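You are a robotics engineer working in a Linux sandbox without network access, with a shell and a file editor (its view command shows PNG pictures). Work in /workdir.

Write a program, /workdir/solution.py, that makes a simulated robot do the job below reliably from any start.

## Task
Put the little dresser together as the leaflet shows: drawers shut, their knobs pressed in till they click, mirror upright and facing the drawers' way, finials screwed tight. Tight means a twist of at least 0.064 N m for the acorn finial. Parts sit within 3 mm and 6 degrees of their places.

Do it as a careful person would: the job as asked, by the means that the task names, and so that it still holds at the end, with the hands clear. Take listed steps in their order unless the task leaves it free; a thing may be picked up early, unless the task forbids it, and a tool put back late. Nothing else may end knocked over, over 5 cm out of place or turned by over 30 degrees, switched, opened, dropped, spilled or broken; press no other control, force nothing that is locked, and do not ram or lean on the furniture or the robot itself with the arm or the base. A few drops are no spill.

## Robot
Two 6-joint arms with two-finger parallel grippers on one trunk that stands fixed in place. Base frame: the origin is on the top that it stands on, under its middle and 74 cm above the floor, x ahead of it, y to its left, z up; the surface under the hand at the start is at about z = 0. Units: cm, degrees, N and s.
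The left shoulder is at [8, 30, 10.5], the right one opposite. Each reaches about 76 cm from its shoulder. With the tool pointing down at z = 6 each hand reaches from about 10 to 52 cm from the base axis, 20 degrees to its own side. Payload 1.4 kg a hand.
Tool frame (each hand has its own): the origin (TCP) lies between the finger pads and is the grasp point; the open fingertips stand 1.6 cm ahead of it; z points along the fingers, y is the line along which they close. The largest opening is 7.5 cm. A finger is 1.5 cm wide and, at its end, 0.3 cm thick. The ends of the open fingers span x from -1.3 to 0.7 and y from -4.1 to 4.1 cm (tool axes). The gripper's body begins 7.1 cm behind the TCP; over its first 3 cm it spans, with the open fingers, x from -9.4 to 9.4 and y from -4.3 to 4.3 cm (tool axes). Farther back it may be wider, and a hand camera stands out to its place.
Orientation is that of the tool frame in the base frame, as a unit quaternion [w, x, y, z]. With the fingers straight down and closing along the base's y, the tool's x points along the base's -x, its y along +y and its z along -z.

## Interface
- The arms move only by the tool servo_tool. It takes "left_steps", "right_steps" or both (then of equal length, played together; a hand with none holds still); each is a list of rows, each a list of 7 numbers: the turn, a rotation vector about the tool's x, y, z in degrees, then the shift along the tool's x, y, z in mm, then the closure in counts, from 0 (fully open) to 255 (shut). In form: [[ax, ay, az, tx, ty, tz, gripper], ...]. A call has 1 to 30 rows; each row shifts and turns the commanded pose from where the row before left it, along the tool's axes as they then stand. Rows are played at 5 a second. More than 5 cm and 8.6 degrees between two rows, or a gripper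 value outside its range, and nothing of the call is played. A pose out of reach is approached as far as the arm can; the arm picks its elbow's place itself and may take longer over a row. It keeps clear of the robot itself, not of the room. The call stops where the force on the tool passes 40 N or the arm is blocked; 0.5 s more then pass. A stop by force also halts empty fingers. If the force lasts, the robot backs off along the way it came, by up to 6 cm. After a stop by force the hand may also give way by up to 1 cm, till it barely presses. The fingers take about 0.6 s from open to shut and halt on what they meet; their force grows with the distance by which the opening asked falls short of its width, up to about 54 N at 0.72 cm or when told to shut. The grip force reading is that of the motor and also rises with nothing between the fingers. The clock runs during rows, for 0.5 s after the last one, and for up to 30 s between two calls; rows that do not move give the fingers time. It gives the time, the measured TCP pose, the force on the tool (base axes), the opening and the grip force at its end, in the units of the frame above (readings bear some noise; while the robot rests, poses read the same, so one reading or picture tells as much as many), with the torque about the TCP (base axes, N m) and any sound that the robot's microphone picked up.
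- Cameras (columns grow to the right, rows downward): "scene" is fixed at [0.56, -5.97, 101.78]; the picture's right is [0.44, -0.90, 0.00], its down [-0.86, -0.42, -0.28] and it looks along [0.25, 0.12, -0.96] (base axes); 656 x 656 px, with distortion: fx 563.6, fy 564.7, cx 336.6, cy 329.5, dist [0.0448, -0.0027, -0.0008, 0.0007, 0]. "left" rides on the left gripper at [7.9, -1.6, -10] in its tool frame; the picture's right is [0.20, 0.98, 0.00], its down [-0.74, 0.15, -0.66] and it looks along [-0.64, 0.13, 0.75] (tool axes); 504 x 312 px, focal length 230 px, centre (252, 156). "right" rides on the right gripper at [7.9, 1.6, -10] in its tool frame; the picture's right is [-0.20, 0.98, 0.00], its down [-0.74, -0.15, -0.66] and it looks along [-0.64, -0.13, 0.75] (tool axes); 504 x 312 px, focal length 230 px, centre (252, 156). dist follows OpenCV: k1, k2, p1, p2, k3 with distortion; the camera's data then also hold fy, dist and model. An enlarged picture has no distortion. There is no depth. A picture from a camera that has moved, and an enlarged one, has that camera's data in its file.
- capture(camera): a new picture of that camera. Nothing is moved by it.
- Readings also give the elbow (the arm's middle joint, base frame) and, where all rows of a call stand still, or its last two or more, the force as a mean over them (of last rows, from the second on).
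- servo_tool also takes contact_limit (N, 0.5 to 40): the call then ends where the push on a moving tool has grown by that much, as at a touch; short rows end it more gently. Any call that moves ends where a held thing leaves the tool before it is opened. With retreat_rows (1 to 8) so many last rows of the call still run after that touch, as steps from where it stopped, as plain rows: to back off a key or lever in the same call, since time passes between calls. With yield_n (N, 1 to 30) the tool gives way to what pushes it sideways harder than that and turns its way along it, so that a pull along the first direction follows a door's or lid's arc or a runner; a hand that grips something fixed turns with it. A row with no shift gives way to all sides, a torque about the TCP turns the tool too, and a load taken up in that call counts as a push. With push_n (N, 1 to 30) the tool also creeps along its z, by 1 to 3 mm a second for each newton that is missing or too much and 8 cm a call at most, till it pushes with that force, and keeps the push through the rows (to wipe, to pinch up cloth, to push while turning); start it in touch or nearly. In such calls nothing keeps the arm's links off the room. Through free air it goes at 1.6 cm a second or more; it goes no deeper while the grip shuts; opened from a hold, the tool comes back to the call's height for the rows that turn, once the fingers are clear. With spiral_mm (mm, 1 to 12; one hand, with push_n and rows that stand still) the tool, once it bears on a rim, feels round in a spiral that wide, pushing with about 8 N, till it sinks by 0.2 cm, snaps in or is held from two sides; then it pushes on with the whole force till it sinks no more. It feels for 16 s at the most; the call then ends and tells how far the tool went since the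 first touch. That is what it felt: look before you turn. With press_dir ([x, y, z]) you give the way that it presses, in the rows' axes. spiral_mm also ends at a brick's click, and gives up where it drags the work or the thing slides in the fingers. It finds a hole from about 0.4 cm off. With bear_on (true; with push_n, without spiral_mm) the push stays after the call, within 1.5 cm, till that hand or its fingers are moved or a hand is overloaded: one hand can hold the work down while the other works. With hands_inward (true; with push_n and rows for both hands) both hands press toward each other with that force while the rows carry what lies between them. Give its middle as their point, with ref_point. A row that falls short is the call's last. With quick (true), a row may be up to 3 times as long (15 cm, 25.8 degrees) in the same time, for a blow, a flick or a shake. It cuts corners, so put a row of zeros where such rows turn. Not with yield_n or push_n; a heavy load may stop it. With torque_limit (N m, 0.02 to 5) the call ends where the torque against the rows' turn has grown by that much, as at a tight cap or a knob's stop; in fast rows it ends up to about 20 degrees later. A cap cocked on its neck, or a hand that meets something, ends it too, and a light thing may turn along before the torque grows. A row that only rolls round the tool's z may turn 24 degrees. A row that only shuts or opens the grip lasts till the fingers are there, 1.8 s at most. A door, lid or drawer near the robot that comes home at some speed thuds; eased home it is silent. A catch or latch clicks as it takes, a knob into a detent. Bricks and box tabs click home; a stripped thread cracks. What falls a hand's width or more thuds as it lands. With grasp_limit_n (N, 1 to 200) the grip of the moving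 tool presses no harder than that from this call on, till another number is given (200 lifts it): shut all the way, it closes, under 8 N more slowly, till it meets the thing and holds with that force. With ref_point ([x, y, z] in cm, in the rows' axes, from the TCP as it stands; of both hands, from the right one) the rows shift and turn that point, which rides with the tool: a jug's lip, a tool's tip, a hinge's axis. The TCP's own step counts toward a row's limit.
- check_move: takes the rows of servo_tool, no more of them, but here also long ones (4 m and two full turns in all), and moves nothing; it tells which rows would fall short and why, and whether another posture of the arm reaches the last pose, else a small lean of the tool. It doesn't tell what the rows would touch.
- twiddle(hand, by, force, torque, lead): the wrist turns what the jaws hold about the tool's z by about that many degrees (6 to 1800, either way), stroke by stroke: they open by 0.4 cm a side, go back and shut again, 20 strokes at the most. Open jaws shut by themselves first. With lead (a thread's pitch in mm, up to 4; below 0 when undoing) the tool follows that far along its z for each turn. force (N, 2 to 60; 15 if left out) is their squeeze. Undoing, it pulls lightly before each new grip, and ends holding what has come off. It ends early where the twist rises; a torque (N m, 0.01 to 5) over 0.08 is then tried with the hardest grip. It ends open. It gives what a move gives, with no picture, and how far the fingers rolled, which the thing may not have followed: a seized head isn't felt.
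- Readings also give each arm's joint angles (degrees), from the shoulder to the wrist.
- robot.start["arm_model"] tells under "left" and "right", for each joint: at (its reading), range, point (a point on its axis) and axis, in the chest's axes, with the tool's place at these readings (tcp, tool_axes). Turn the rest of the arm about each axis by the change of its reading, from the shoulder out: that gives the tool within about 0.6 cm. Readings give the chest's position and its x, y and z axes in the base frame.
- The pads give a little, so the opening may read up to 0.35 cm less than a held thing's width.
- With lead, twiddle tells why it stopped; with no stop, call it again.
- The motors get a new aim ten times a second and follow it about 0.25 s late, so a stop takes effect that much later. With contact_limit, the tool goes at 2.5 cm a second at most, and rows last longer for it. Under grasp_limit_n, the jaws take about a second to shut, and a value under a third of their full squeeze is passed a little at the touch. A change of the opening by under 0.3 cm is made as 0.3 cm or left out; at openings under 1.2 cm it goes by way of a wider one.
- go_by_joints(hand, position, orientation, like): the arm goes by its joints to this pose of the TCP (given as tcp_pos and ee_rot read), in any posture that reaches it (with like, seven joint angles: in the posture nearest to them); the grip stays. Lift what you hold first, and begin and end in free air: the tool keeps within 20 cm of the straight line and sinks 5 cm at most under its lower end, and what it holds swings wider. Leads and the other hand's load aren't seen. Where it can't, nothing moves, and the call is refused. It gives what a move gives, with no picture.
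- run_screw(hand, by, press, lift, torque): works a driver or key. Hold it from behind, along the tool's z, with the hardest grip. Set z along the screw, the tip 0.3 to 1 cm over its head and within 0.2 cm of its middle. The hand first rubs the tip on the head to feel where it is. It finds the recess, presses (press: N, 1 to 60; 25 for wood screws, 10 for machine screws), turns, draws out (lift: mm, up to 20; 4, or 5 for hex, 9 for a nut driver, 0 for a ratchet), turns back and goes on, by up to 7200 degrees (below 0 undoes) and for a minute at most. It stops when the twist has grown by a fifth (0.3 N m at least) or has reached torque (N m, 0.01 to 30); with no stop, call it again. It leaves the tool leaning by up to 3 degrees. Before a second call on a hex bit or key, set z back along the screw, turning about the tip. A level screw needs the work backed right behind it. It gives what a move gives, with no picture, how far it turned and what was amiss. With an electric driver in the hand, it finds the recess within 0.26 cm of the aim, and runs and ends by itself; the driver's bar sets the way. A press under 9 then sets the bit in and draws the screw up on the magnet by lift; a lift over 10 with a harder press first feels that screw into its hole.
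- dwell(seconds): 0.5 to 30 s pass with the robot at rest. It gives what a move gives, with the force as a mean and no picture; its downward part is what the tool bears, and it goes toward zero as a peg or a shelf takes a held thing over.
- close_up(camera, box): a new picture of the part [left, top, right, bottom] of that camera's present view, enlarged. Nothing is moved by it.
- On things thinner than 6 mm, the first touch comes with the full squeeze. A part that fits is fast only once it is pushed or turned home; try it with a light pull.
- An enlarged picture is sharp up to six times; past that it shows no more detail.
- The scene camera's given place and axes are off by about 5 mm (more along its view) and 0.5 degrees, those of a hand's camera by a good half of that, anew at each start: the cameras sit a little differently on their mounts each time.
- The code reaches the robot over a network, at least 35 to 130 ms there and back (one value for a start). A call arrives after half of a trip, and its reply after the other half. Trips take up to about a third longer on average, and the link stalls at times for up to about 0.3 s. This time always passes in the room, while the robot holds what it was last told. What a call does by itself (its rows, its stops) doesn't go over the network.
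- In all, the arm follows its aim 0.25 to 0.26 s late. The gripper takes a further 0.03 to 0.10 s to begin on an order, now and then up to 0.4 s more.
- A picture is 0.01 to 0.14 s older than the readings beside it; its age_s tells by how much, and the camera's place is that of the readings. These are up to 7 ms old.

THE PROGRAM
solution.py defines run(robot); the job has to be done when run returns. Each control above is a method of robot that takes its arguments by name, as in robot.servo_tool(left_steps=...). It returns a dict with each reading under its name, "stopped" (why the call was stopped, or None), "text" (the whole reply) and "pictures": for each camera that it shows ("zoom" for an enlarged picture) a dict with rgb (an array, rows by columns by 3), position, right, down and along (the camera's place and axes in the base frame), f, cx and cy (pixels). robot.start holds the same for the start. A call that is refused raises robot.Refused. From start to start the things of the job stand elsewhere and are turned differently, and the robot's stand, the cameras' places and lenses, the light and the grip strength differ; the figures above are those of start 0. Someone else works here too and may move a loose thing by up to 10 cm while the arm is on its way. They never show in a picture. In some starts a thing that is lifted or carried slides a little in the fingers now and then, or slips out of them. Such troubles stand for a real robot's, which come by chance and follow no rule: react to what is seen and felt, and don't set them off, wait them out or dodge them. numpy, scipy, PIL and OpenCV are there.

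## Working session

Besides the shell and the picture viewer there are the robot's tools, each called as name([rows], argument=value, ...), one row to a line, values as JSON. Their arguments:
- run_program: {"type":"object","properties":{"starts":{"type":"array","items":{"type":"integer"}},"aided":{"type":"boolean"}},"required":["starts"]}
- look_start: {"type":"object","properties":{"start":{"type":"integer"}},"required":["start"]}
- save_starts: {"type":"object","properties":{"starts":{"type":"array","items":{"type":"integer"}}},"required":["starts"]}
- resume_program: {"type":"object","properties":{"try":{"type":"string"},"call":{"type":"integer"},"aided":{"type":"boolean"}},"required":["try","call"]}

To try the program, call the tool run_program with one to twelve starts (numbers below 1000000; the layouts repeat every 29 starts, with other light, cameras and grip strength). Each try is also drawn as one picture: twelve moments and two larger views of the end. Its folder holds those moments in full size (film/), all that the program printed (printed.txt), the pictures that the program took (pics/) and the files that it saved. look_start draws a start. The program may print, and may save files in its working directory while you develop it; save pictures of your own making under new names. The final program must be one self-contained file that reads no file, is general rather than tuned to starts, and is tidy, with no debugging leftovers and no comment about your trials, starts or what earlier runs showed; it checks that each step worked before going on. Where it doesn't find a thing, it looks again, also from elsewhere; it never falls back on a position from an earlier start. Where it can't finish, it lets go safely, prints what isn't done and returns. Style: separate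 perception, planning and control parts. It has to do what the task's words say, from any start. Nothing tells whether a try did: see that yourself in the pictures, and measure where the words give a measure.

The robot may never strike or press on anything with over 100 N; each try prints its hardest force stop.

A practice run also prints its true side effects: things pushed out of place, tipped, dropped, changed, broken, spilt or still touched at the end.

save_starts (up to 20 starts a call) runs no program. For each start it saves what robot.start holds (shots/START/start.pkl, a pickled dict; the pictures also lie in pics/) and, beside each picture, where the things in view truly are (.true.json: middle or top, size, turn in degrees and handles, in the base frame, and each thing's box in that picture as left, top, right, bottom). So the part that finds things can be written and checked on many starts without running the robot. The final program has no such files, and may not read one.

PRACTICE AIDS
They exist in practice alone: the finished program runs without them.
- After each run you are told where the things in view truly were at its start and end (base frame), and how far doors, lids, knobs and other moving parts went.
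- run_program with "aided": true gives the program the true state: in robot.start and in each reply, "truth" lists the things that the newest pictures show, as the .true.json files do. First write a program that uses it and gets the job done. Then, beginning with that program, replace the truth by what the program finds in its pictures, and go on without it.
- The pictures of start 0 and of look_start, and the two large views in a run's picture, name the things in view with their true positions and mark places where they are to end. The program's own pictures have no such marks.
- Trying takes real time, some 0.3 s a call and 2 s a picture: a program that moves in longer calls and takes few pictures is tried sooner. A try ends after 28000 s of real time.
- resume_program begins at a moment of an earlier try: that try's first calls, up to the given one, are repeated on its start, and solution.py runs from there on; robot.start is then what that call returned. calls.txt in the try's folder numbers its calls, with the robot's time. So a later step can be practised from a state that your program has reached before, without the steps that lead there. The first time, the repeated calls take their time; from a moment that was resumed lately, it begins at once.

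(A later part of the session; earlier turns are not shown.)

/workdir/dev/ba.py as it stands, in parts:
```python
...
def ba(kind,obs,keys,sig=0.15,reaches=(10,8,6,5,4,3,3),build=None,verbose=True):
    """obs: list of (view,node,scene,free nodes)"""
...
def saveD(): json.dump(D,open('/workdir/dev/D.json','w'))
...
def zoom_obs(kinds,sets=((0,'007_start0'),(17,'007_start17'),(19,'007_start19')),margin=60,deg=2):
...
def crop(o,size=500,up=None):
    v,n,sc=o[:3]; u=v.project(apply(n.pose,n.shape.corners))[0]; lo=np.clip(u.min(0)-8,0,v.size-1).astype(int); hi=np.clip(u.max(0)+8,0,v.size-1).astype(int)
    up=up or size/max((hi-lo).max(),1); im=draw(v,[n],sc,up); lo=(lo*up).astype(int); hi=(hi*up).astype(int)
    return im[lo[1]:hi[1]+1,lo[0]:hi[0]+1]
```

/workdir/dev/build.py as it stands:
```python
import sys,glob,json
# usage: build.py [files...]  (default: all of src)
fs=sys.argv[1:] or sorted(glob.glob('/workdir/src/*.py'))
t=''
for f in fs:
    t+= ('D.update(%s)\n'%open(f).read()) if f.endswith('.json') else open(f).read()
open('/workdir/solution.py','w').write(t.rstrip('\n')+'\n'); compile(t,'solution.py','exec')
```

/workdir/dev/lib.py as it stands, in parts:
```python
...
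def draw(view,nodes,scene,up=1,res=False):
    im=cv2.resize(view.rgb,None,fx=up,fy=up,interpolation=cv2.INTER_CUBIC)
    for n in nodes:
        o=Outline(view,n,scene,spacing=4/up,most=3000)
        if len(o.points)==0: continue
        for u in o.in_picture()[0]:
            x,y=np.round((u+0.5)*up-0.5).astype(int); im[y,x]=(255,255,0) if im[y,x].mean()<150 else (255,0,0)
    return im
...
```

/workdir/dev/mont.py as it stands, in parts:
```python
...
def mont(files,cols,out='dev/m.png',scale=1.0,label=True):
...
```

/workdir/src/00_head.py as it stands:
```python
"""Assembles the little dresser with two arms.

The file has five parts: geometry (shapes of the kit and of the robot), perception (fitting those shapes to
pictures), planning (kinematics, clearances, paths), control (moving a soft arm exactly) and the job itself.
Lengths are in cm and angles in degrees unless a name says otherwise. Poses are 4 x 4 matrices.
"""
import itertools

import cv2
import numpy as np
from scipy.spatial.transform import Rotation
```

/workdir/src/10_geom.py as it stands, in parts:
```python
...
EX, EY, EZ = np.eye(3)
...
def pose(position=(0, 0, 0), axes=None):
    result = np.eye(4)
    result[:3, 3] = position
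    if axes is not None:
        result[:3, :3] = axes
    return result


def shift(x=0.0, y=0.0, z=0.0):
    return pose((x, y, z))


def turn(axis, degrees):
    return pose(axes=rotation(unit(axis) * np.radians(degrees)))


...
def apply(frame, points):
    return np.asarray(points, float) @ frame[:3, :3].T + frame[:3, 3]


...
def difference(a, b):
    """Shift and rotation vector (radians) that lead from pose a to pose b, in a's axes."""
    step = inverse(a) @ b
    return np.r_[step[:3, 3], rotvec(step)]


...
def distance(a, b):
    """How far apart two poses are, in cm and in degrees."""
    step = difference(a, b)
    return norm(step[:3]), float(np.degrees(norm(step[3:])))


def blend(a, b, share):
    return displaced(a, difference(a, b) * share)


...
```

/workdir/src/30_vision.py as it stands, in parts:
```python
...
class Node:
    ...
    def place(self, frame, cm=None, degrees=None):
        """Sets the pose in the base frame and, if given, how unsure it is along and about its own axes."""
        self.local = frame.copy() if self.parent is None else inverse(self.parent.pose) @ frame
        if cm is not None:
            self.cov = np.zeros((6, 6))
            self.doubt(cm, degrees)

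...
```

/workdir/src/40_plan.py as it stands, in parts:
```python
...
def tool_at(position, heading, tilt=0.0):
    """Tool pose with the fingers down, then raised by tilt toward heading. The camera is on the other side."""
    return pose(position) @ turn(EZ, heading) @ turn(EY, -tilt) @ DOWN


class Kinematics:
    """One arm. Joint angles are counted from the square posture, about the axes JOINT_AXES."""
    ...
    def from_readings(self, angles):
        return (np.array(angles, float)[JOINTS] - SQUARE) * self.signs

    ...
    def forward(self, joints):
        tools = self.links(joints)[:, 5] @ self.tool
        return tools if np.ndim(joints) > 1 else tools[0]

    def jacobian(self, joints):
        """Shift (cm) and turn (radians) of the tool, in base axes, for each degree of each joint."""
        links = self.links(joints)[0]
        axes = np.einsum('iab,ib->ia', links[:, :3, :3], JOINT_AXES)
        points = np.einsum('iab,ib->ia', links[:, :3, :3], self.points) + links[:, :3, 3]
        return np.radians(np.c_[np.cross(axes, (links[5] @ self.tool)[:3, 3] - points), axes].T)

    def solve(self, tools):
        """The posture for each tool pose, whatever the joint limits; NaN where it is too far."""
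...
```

View /workdir/dev/m.png

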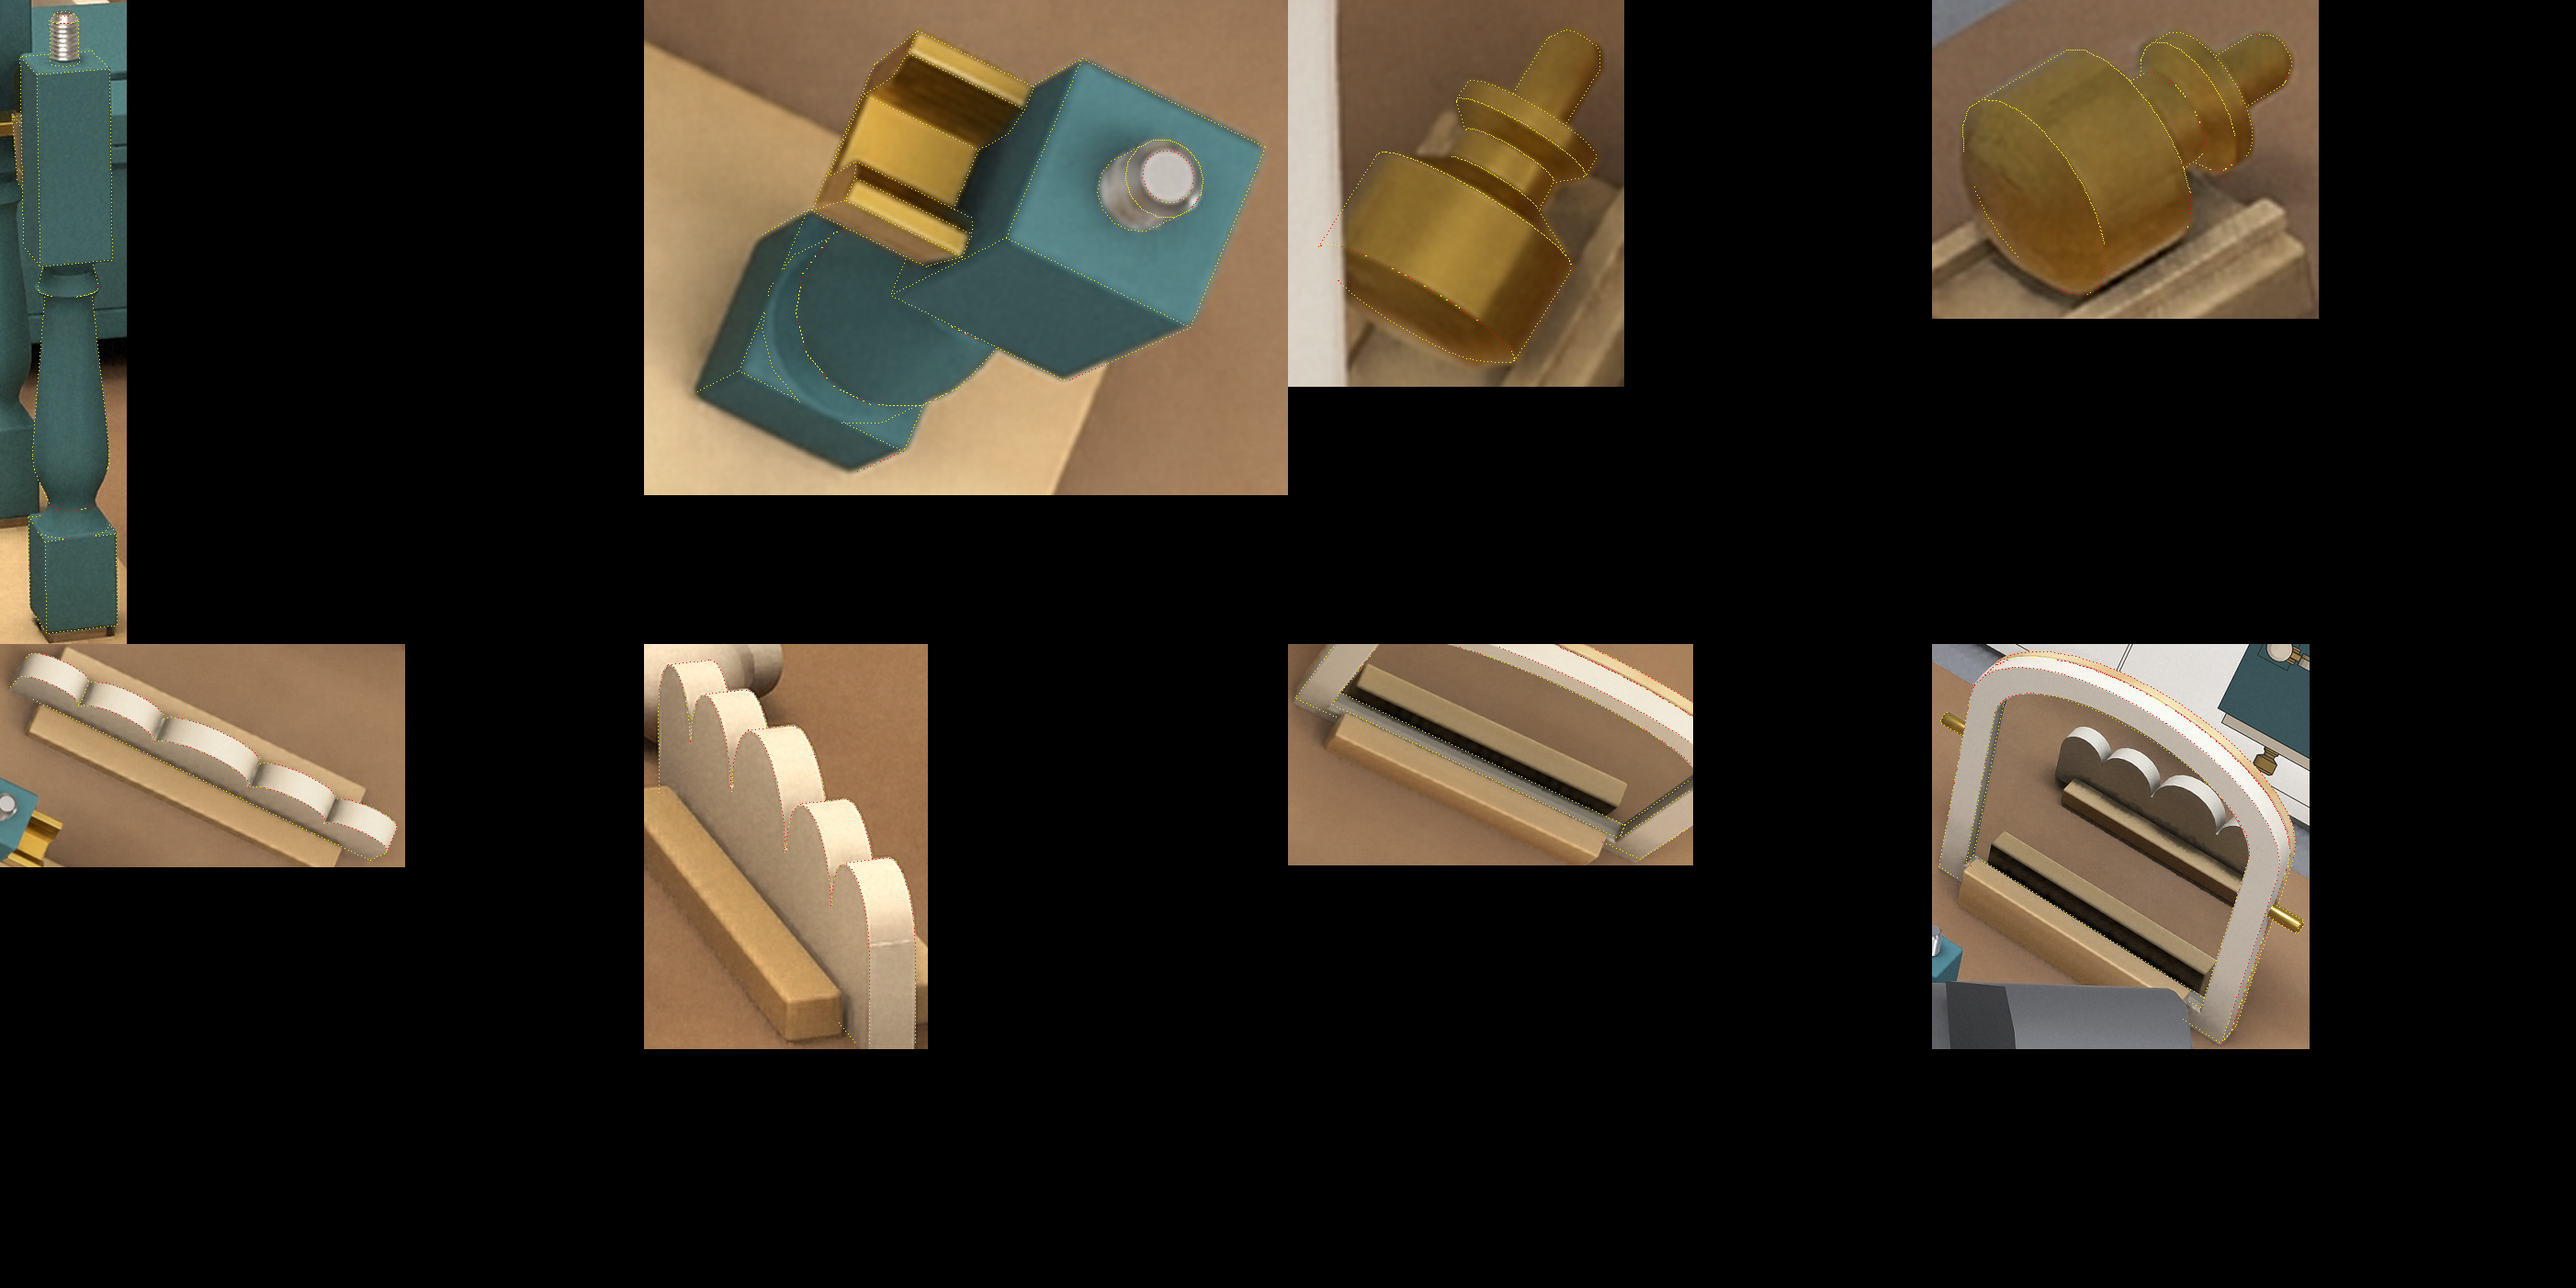

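```bash
cd /workdir; cat > dev/t7.py <<'E'
from ba import *
D.update(q_r5=0.48,q_h5=9.3,q_r6=0.52,q_h6=9.5,q_r7=0.68,q_h7=9.7,q_r8=0.55,q_h8=10.0,q_r9=0.6,bp_z=2.4,bm_z=2.8)
obs=zoom_obs(['post','finial','board'],margin=100)
K=lambda p,ex=():[k for k in D if k.split('_')[0] in p and k not in ex]
o=[x for x in obs['post'] if x[4]==19]
ba('post',o,'q_r5 q_r6 q_h6 q_r7 q_h7 q_r8 q_h8 q_r9'.split(),sig=0.05,reaches=(4,3,3,3)); ims=[crop(o[1],700)[:480]]
o=[x for x in obs['finial'] if x[4]!=17]; good=[]
for x in o:
    v,n,sc,fr,st=x; c=apply(n.pose,(0,0,1.7)); best=[]
    for a in range(0,360,20):
        n.place(pose(c)@turn(EZ,a)@turn(EX,90)@shift(z=-1.7),(0.3,0.3,0.3),(10,10,0.1))
        best.append((fit([(v,n)],sc,[n],reaches=(20,10,5),commit=False).get(n,(0,0))[0],a,n.local.copy()))
    s,a,n.local=max(best,key=lambda b:b[0]); print(st,round(s,2),a,np.degrees(np.arctan2(n.pose[1,2],n.pose[0,2])),n.pose[2,2])
    if s>0.4: good.append(x)
ba('finial',good,K(['a'],('a_z7',)),reaches=(8,6,5,4,3,3)); ims+=[crop(x,370) for x in good[:3]]
o=[x for x in obs['board'] if x[4]!=17]+[x for x in obs['board'] if x[4]==17][6:9]
for x in o: x[1].cov*=0.02
ba('board',o,K(['bp','br','bm','bk']),sig=0.4,reaches=(30,25,20,15,10,8,6,5,4,3,3)); ims+=[cv2.resize(draw(x[0],[x[1]],x[2]),(370,370),interpolation=cv2.INTER_AREA) for x in (o[3],o[5],o[8],o[16])]
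saveD(); mont(ims,4)
E
python3 dev/t7.py
```

```text
post q_r5=0.508(0.007) q_r6=0.549(0.028) q_h6=9.516(0.014) q_r7=0.707(0.013) q_h7=9.643(0.010) q_r8=0.533(0.014) q_h8=9.994(0.010) q_r9=0.600(0.050)
[0.57, 0.62, 0.55, 0.57, 0.55, 0.57]
0 0.41 320 -112.64806254633292 0.11035544405313055
0 0.4 300 -150.0503581734933 0.21286294830170674
19 0.59 0 -101.92609961374812 0.1715588981133305
19 0.53 0 -100.51460504145443 0.2276433905103019
19 0.54 340 -112.40532305696388 0.14399268716115468
19 0.58 0 -101.15347152706407 0.2048604471690709
19 0.44 0 -99.14646196979726 0.20391423935010178
19 0.5 0 -99.89075563873547 0.2317675065418798
finial a_r0=0.906(0.031) a_r1=0.901(0.051) a_z1=0.131(0.111) a_r2=0.684(0.016) a_z2=0.600(0.014) a_r3=0.915(0.041) a_z3=1.228(0.071) a_r4=1.234(0.008) a_z4=1.587(0.020) a_r5=1.173(0.010) a_z5=2.412(0.046) a_r6=0.792(0.038) a_z6=3.006(0.041) a_r7=0.189(0.043)
[0.51, 0.6, 0.66, 0.53, 0.54, 0.66, 0.51, 0.5]
board bp_x0=14.875(0.018) bp_x1=26.996(0.010) bp_y0=-11.488(0.003) bp_y1=-7.509(0.005) bp_z=2.369(0.005) br_x=23.515(0.009) br_l=4.990(0.005) br_y=-2.499(0.005) br_i=0.509(0.003) br_o=1.481(0.002) br_z=1.371(0.005) bm_x=23.517(0.010) bm_l=4.985(0.005) bm_y=5.495(0.011) bm_i=0.668(0.010) bm_o=1.662(0.009) bm_z=2.756(0.006) bk_x=-31.847(0.013) bk_w=1.302(0.005) bk_y0=-9.835(0.011) bk_y1=-6.858(0.014) bk_z=1.069(0.013) bk_i=0.717(0.006) bk_o=0.711(0.007) bk_h=1.358(0.015)
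[0.79, 0.41, 0.69, 0.79, 0.82, 0.81, 0.77, 0.29, 0.35, 0.83, 0.77, 0.77, 0.78, 0.0, 0.73, 0.8, 0.75, 0.69, 0.0, 0.65, 0.74, 0.48, 0.68, 0.65]
```

View /workdir/dev/m.png

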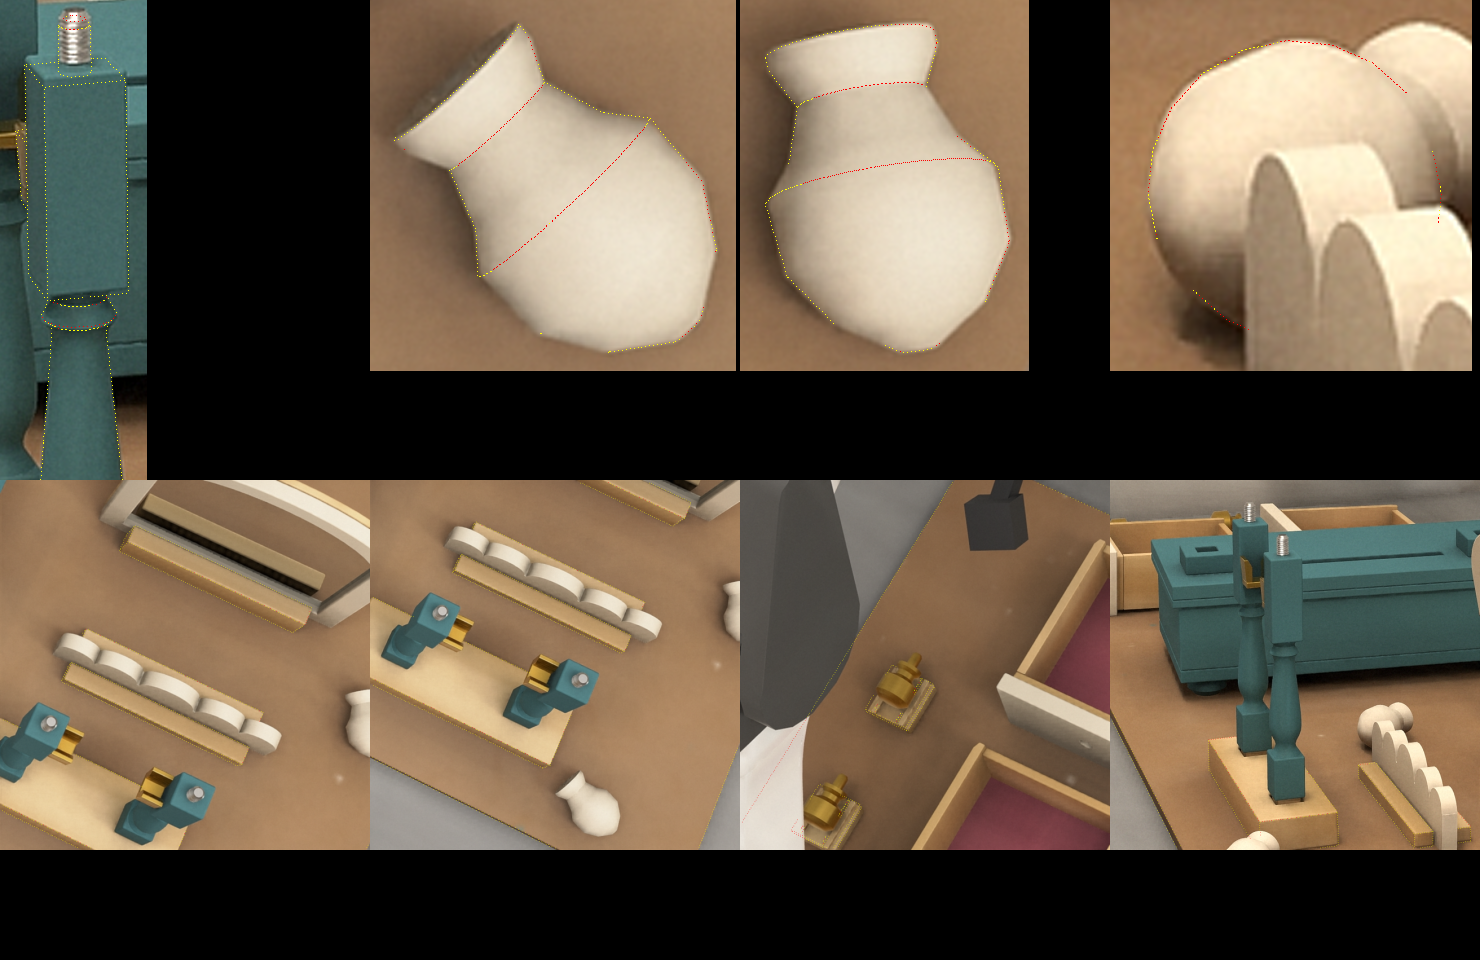

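```bash
cd /workdir; cat > dev/e3.py <<'E'
def run(robot):
    np.set_printoptions(precision=1,suppress=True,linewidth=200)
    side='left'; k=Kinematics(robot.start['arm_model'][side],np.array(robot.start['chest position']))
    def quat(q): return Rotation.from_quat(q[1:]+q[:1]).as_matrix()
    S=dict(c=pose(robot.start[side+'_tcp_pos'],quat(robot.start[side+'_ee_rot'])))
    def play(qs,g=255,**kw):
        rows=[]
        for T in k.forward(np.array(qs)):
            cm,dg=distance(S['c'],T); n=int(max(cm/4.8,dg/8.4))+1; A=S['c']
            for i in range(n):
                U=blend(A,T,(i+1)/n); d=difference(S['c'],U); rows.append([*np.degrees(d[3:]),*d[:3]*10,g]); S['c']=U
        for i in range(0,len(rows),30): r=robot.servo_tool(left_steps=[[float(x) for x in a] for a in rows[i:i+30]],**kw)
        q=k.from_readings(r['left_joint angles']); tau=np.degrees(k.jacobian(q).T@np.r_[np.array(r['left_force'])/100,r['left_moment']])
        print('p',np.array(r['left_tcp_pos']),'lead',qs[-1]-q,'tau',tau.round(2).tolist(),'F',r['left_force'],r['stopped'],[a for a in r if 'left' not in a and 'right' not in a and 'chest' not in a][3:])
        S['r']=r
        return q
    def go(q,hold=2,step=3.5,**kw):
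        q0=k.solve(S['c']); n=int(np.abs(q-q0).max()/step)+1
        return play(list(np.linspace(q0,q,n+1)[1:])+[q]*hold,**kw)
    go(k.solve(tool_at((38,42,16),20,20))); go(k.solve(tool_at((36,44,8),25,45)))
    q0=k.solve(tool_at((36,44,1.2),25,45)); go(q0,step=1); J=k.jacobian(q0); K=np.array([80,80,80,10,10,10])
    for F in (2,4,7,10,14,18,22,26,30,10,0):
        go(q0+np.degrees(np.degrees(J[:3].T@[0,0,-F/100])/K),step=1.5)
        if S['r']['stopped']: print(S['r']['text']); break
    go(k.solve(tool_at((36,44,4),25,45)))
    print('contact limit'); go(k.solve(tool_at((36,44,-2),25,45)),contact_limit=3); print(S['r']['text'][:300])
    play([k.solve(S['c'])]*3)
    S['c']=pose(S['r'][side+'_tcp_pos'],quat(S['r'][side+'_ee_rot']))
    go(k.solve(tool_at((36,44,4),25,45)))
    print('push'); go(k.solve(tool_at((36,44,1.8),25,45))); play([k.solve(S['c'])]*10,push_n=8,press_dir=[0.707,0,0.707]); print(S['r']['text'][:300])
    play([k.solve(S['c'])]*3); go(k.solve(tool_at((36,44,5),25,45)))
E
python3 dev/build.py src/00_head.py src/10_geom.py src/40_plan.py dev/e3.py
```

```text
(no output)
```

run_program(starts=[0])

```text
start 0: the program ran to its end; ended at 43 s after 22 calls; force stops 0; side effects: none; picture: runs/011_start0/film.png
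truly, at the start (base frame, cm): little teal chest middle [26.8, 3.8, 4.9], turned -90.0 degrees; little drawer middle [21.5, 24.2, 2.8], turned -90.0 degrees; little drawer middle [35.0, 24.3, 2.8], turned -90.0 degrees; scalloped rail middle [26.4, -19.7, 2.4], turned -90.0 degrees; mirror post middle [19.3, -14.3, 8.4], turned -90.0 degrees; mirror post middle [19.4, -20.3, 8.4], turned 90.0 degrees; arched mirror middle [34.4, -19.7, 7.8], turned -90.0 degrees; brass drawer knob middle [20.7, 35.3, 2.4], turned -90.0 degrees; brass drawer knob middle [28.7, 35.3, 2.4], turned -90.0 degrees; acorn finial middle [16.5, -26.1, 1.8], turned 158.0 degrees; acorn finial middle [29.7, -29.8, 1.8], turned 124.0 degrees; yellow t-shirt middle [58.9, 20.6, 3.5], its own corners (two of the hem, then the upper outer ends) [[61.3, 14.6, 0.1], [56.6, 19.7, 0.1], [60.0, 31.2, 0.1], [62.8, 23.0, 0.1]], the middle of its top edge [61.0, 22.2, 7.7], 17% lying open; dresser leaflet middle [58.4, -11.0, 13.3], turned -90.0 degrees; dresser project board middle [28.7, 3.8, 1.4], turned -90.0 degrees
truly, at the end (base frame, cm): little teal chest middle [26.8, 3.8, 4.9], turned -90.0 degrees; little drawer middle [21.5, 24.2, 2.8], turned -90.0 degrees; little drawer middle [35.0, 24.3, 2.8], turned -90.0 degrees; scalloped rail middle [26.4, -19.7, 2.4], turned -90.0 degrees; mirror post middle [19.3, -14.3, 8.4], turned -90.0 degrees; mirror post middle [19.4, -20.3, 8.4], turned 90.0 degrees; arched mirror middle [34.4, -19.7, 7.8], turned -90.0 degrees; brass drawer knob middle [20.7, 35.3, 2.4], turned -90.0 degrees; brass drawer knob middle [28.7, 35.3, 2.4], turned -90.0 degrees; acorn finial middle [16.5, -26.1, 1.8], turned 158.0 degrees; acorn finial middle [29.7, -29.8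, 1.8], turned 124.0 degrees; dresser leaflet middle [58.4, -11.0, 13.3], turned -90.0 degrees; yellow t-shirt middle [58.9, 20.6, 3.5], its own corners (two of the hem, then the upper outer ends) [[61.3, 14.6, 0.1], [56.6, 19.7, 0.1], [60.0, 31.2, 0.1], [62.8, 23.0, 0.1]], the middle of its top edge [61.0, 22.2, 7.7], 17% lying open; dresser project board middle [28.7, 3.8, 1.4], turned -90.0 degrees
 -3.15, 0.11, -0.03] F [0.7, 0.9, 21.6] None ['pictures']
p [35.4 43.5  0.6] lead [ 0.2  5.5  6.1 19.1  0.5  0.2] tau [-0.4, -7.55, -8.44, -3.51, -0.17, 0.04] F [1.5, -0.8, 24.1] None ['pictures']
p [35.4 43.4  0.5] lead [ 0.3  6.3  7.1 22.1  0.5  0.1] tau [0.37, -8.57, -9.67, -4.04, 0.19, -0.11] F [0.9, 1.8, 27.2] None ['pictures']
p [36.  43.8  1.4] lead [0.2 2.6 2.7 7.1 0.5 0.4] tau [-0.56, -3.87, -3.5, -1.31, -0.27, 0.12] F [-1.8, -2.9, 13.0] None ['pictures']
p [36.2 43.8  1.6] lead [ 0.2  0.6  0.3 -0.5  0.5  0.4] tau [-0.15, -1.28, -0.71, -0.08, -0.0, -0.03] F [-2.3, -1.6, 5.2] None ['pictures']
p [35.9 43.6  3.2] lead [ 0.3 -0.7 -1.4  1.7  0.4  0.4] tau [-0.51, 1.03, 1.23, 0.4, -0.26, -0.03] F [0.4, -1.2, -3.8] None ['pictures']
contact limit
p [36.  43.6  3. ] lead [  0.3  10.    6.1 -16.4   0.5   0.4] tau [0.09, 0.48, 0.1, -0.13, 0.02, -0.02] F [1.5, 1.1, -2.2] stopped in row 2 (left hand): the force on the tool changed by as much as was asked; the commanded pose now lies on the row's line, as far along as the tool got ['pictures']
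t: 33.6
left_tcp_pos: [36.0, 43.65, 3.01]
left_ee_rot: [0.372, -0.193, 0.905, 0.079]
left_force: [1.5, 1.1, -2.2]
left_moment: [0.0, -0.07, -0.03]
left_finger_gap: 0.0
left_grasp_force: 41.3
left_joint angles: [-24.7, -9.1, 0.0, 144.9, -0.5, 89.5, -0.4]
left_elbow: [4.01, 29.08, 36.6]
right_tcp_pos:
p [36.  43.6  3. ] lead [  0.3  10.    6.1 -16.4   0.5   0.4] tau [-0.15, 0.29, -0.06, -0.17, -0.11, 0.04] F [1.6, 0.3, -1.5] None ['pictures']
p [35.6 43.5  3.2] lead [ 0.2 -0.4 -1.   0.3  0.4  0.3] tau [-0.36, 1.27, 1.42, 0.43, -0.2, -0.0] F [0.6, -0.7, -4.7] None ['pictures']
push
p [36.  43.8  2.4] lead [ 0.2  1.1  0.8 -2.1  0.5  0.4] tau [-0.37, -0.81, -0.82, -0.21, -0.21, -0.0] F [0.0, -1.0, 3.2] None ['pictures']
p [36.1 43.9  1.6] lead [ 0.1 -0.4 -0.8  1.7  0.5  0.4] tau [-0.31, -2.18, -1.53, -0.35, -0.12, -0.03] F [-2.8, -2.2, 8.5] None ['pictures']
t: 40.1
left_tcp_pos: [36.13, 43.85, 1.55]
left_ee_rot: [0.379, -0.194, 0.901, 0.081]
left_force: [-2.8, -2.2, 8.5]
left_mean force: [-2.71, -2.45, 8.69]
left_moment: [-0.01, 0.17, -0.03]
left_finger_gap: 0.0
left_grasp_force: 41.6
left_joint angles: [-24.9, -6.6, 0.0, 147.4, -6.4, 89.5, -0.4]
left_
p [36.1 43.9  1.6] lead [ 0.1 -0.4 -0.8  1.7  0.5  0.4] tau [-0.68, -2.09, -1.31, -0.24, -0.28, 0.02] F [-2.7, -3.5, 8.3] None ['pictures']
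p [35.7 43.6  2.9] lead [ 0.2 -2.3 -3.2  4.6  0.5  0.3] tau [-0.16, 1.14, 1.1, 0.31, -0.08, -0.02] F [0.9, 0.0, -4.2] None ['pictures']
```

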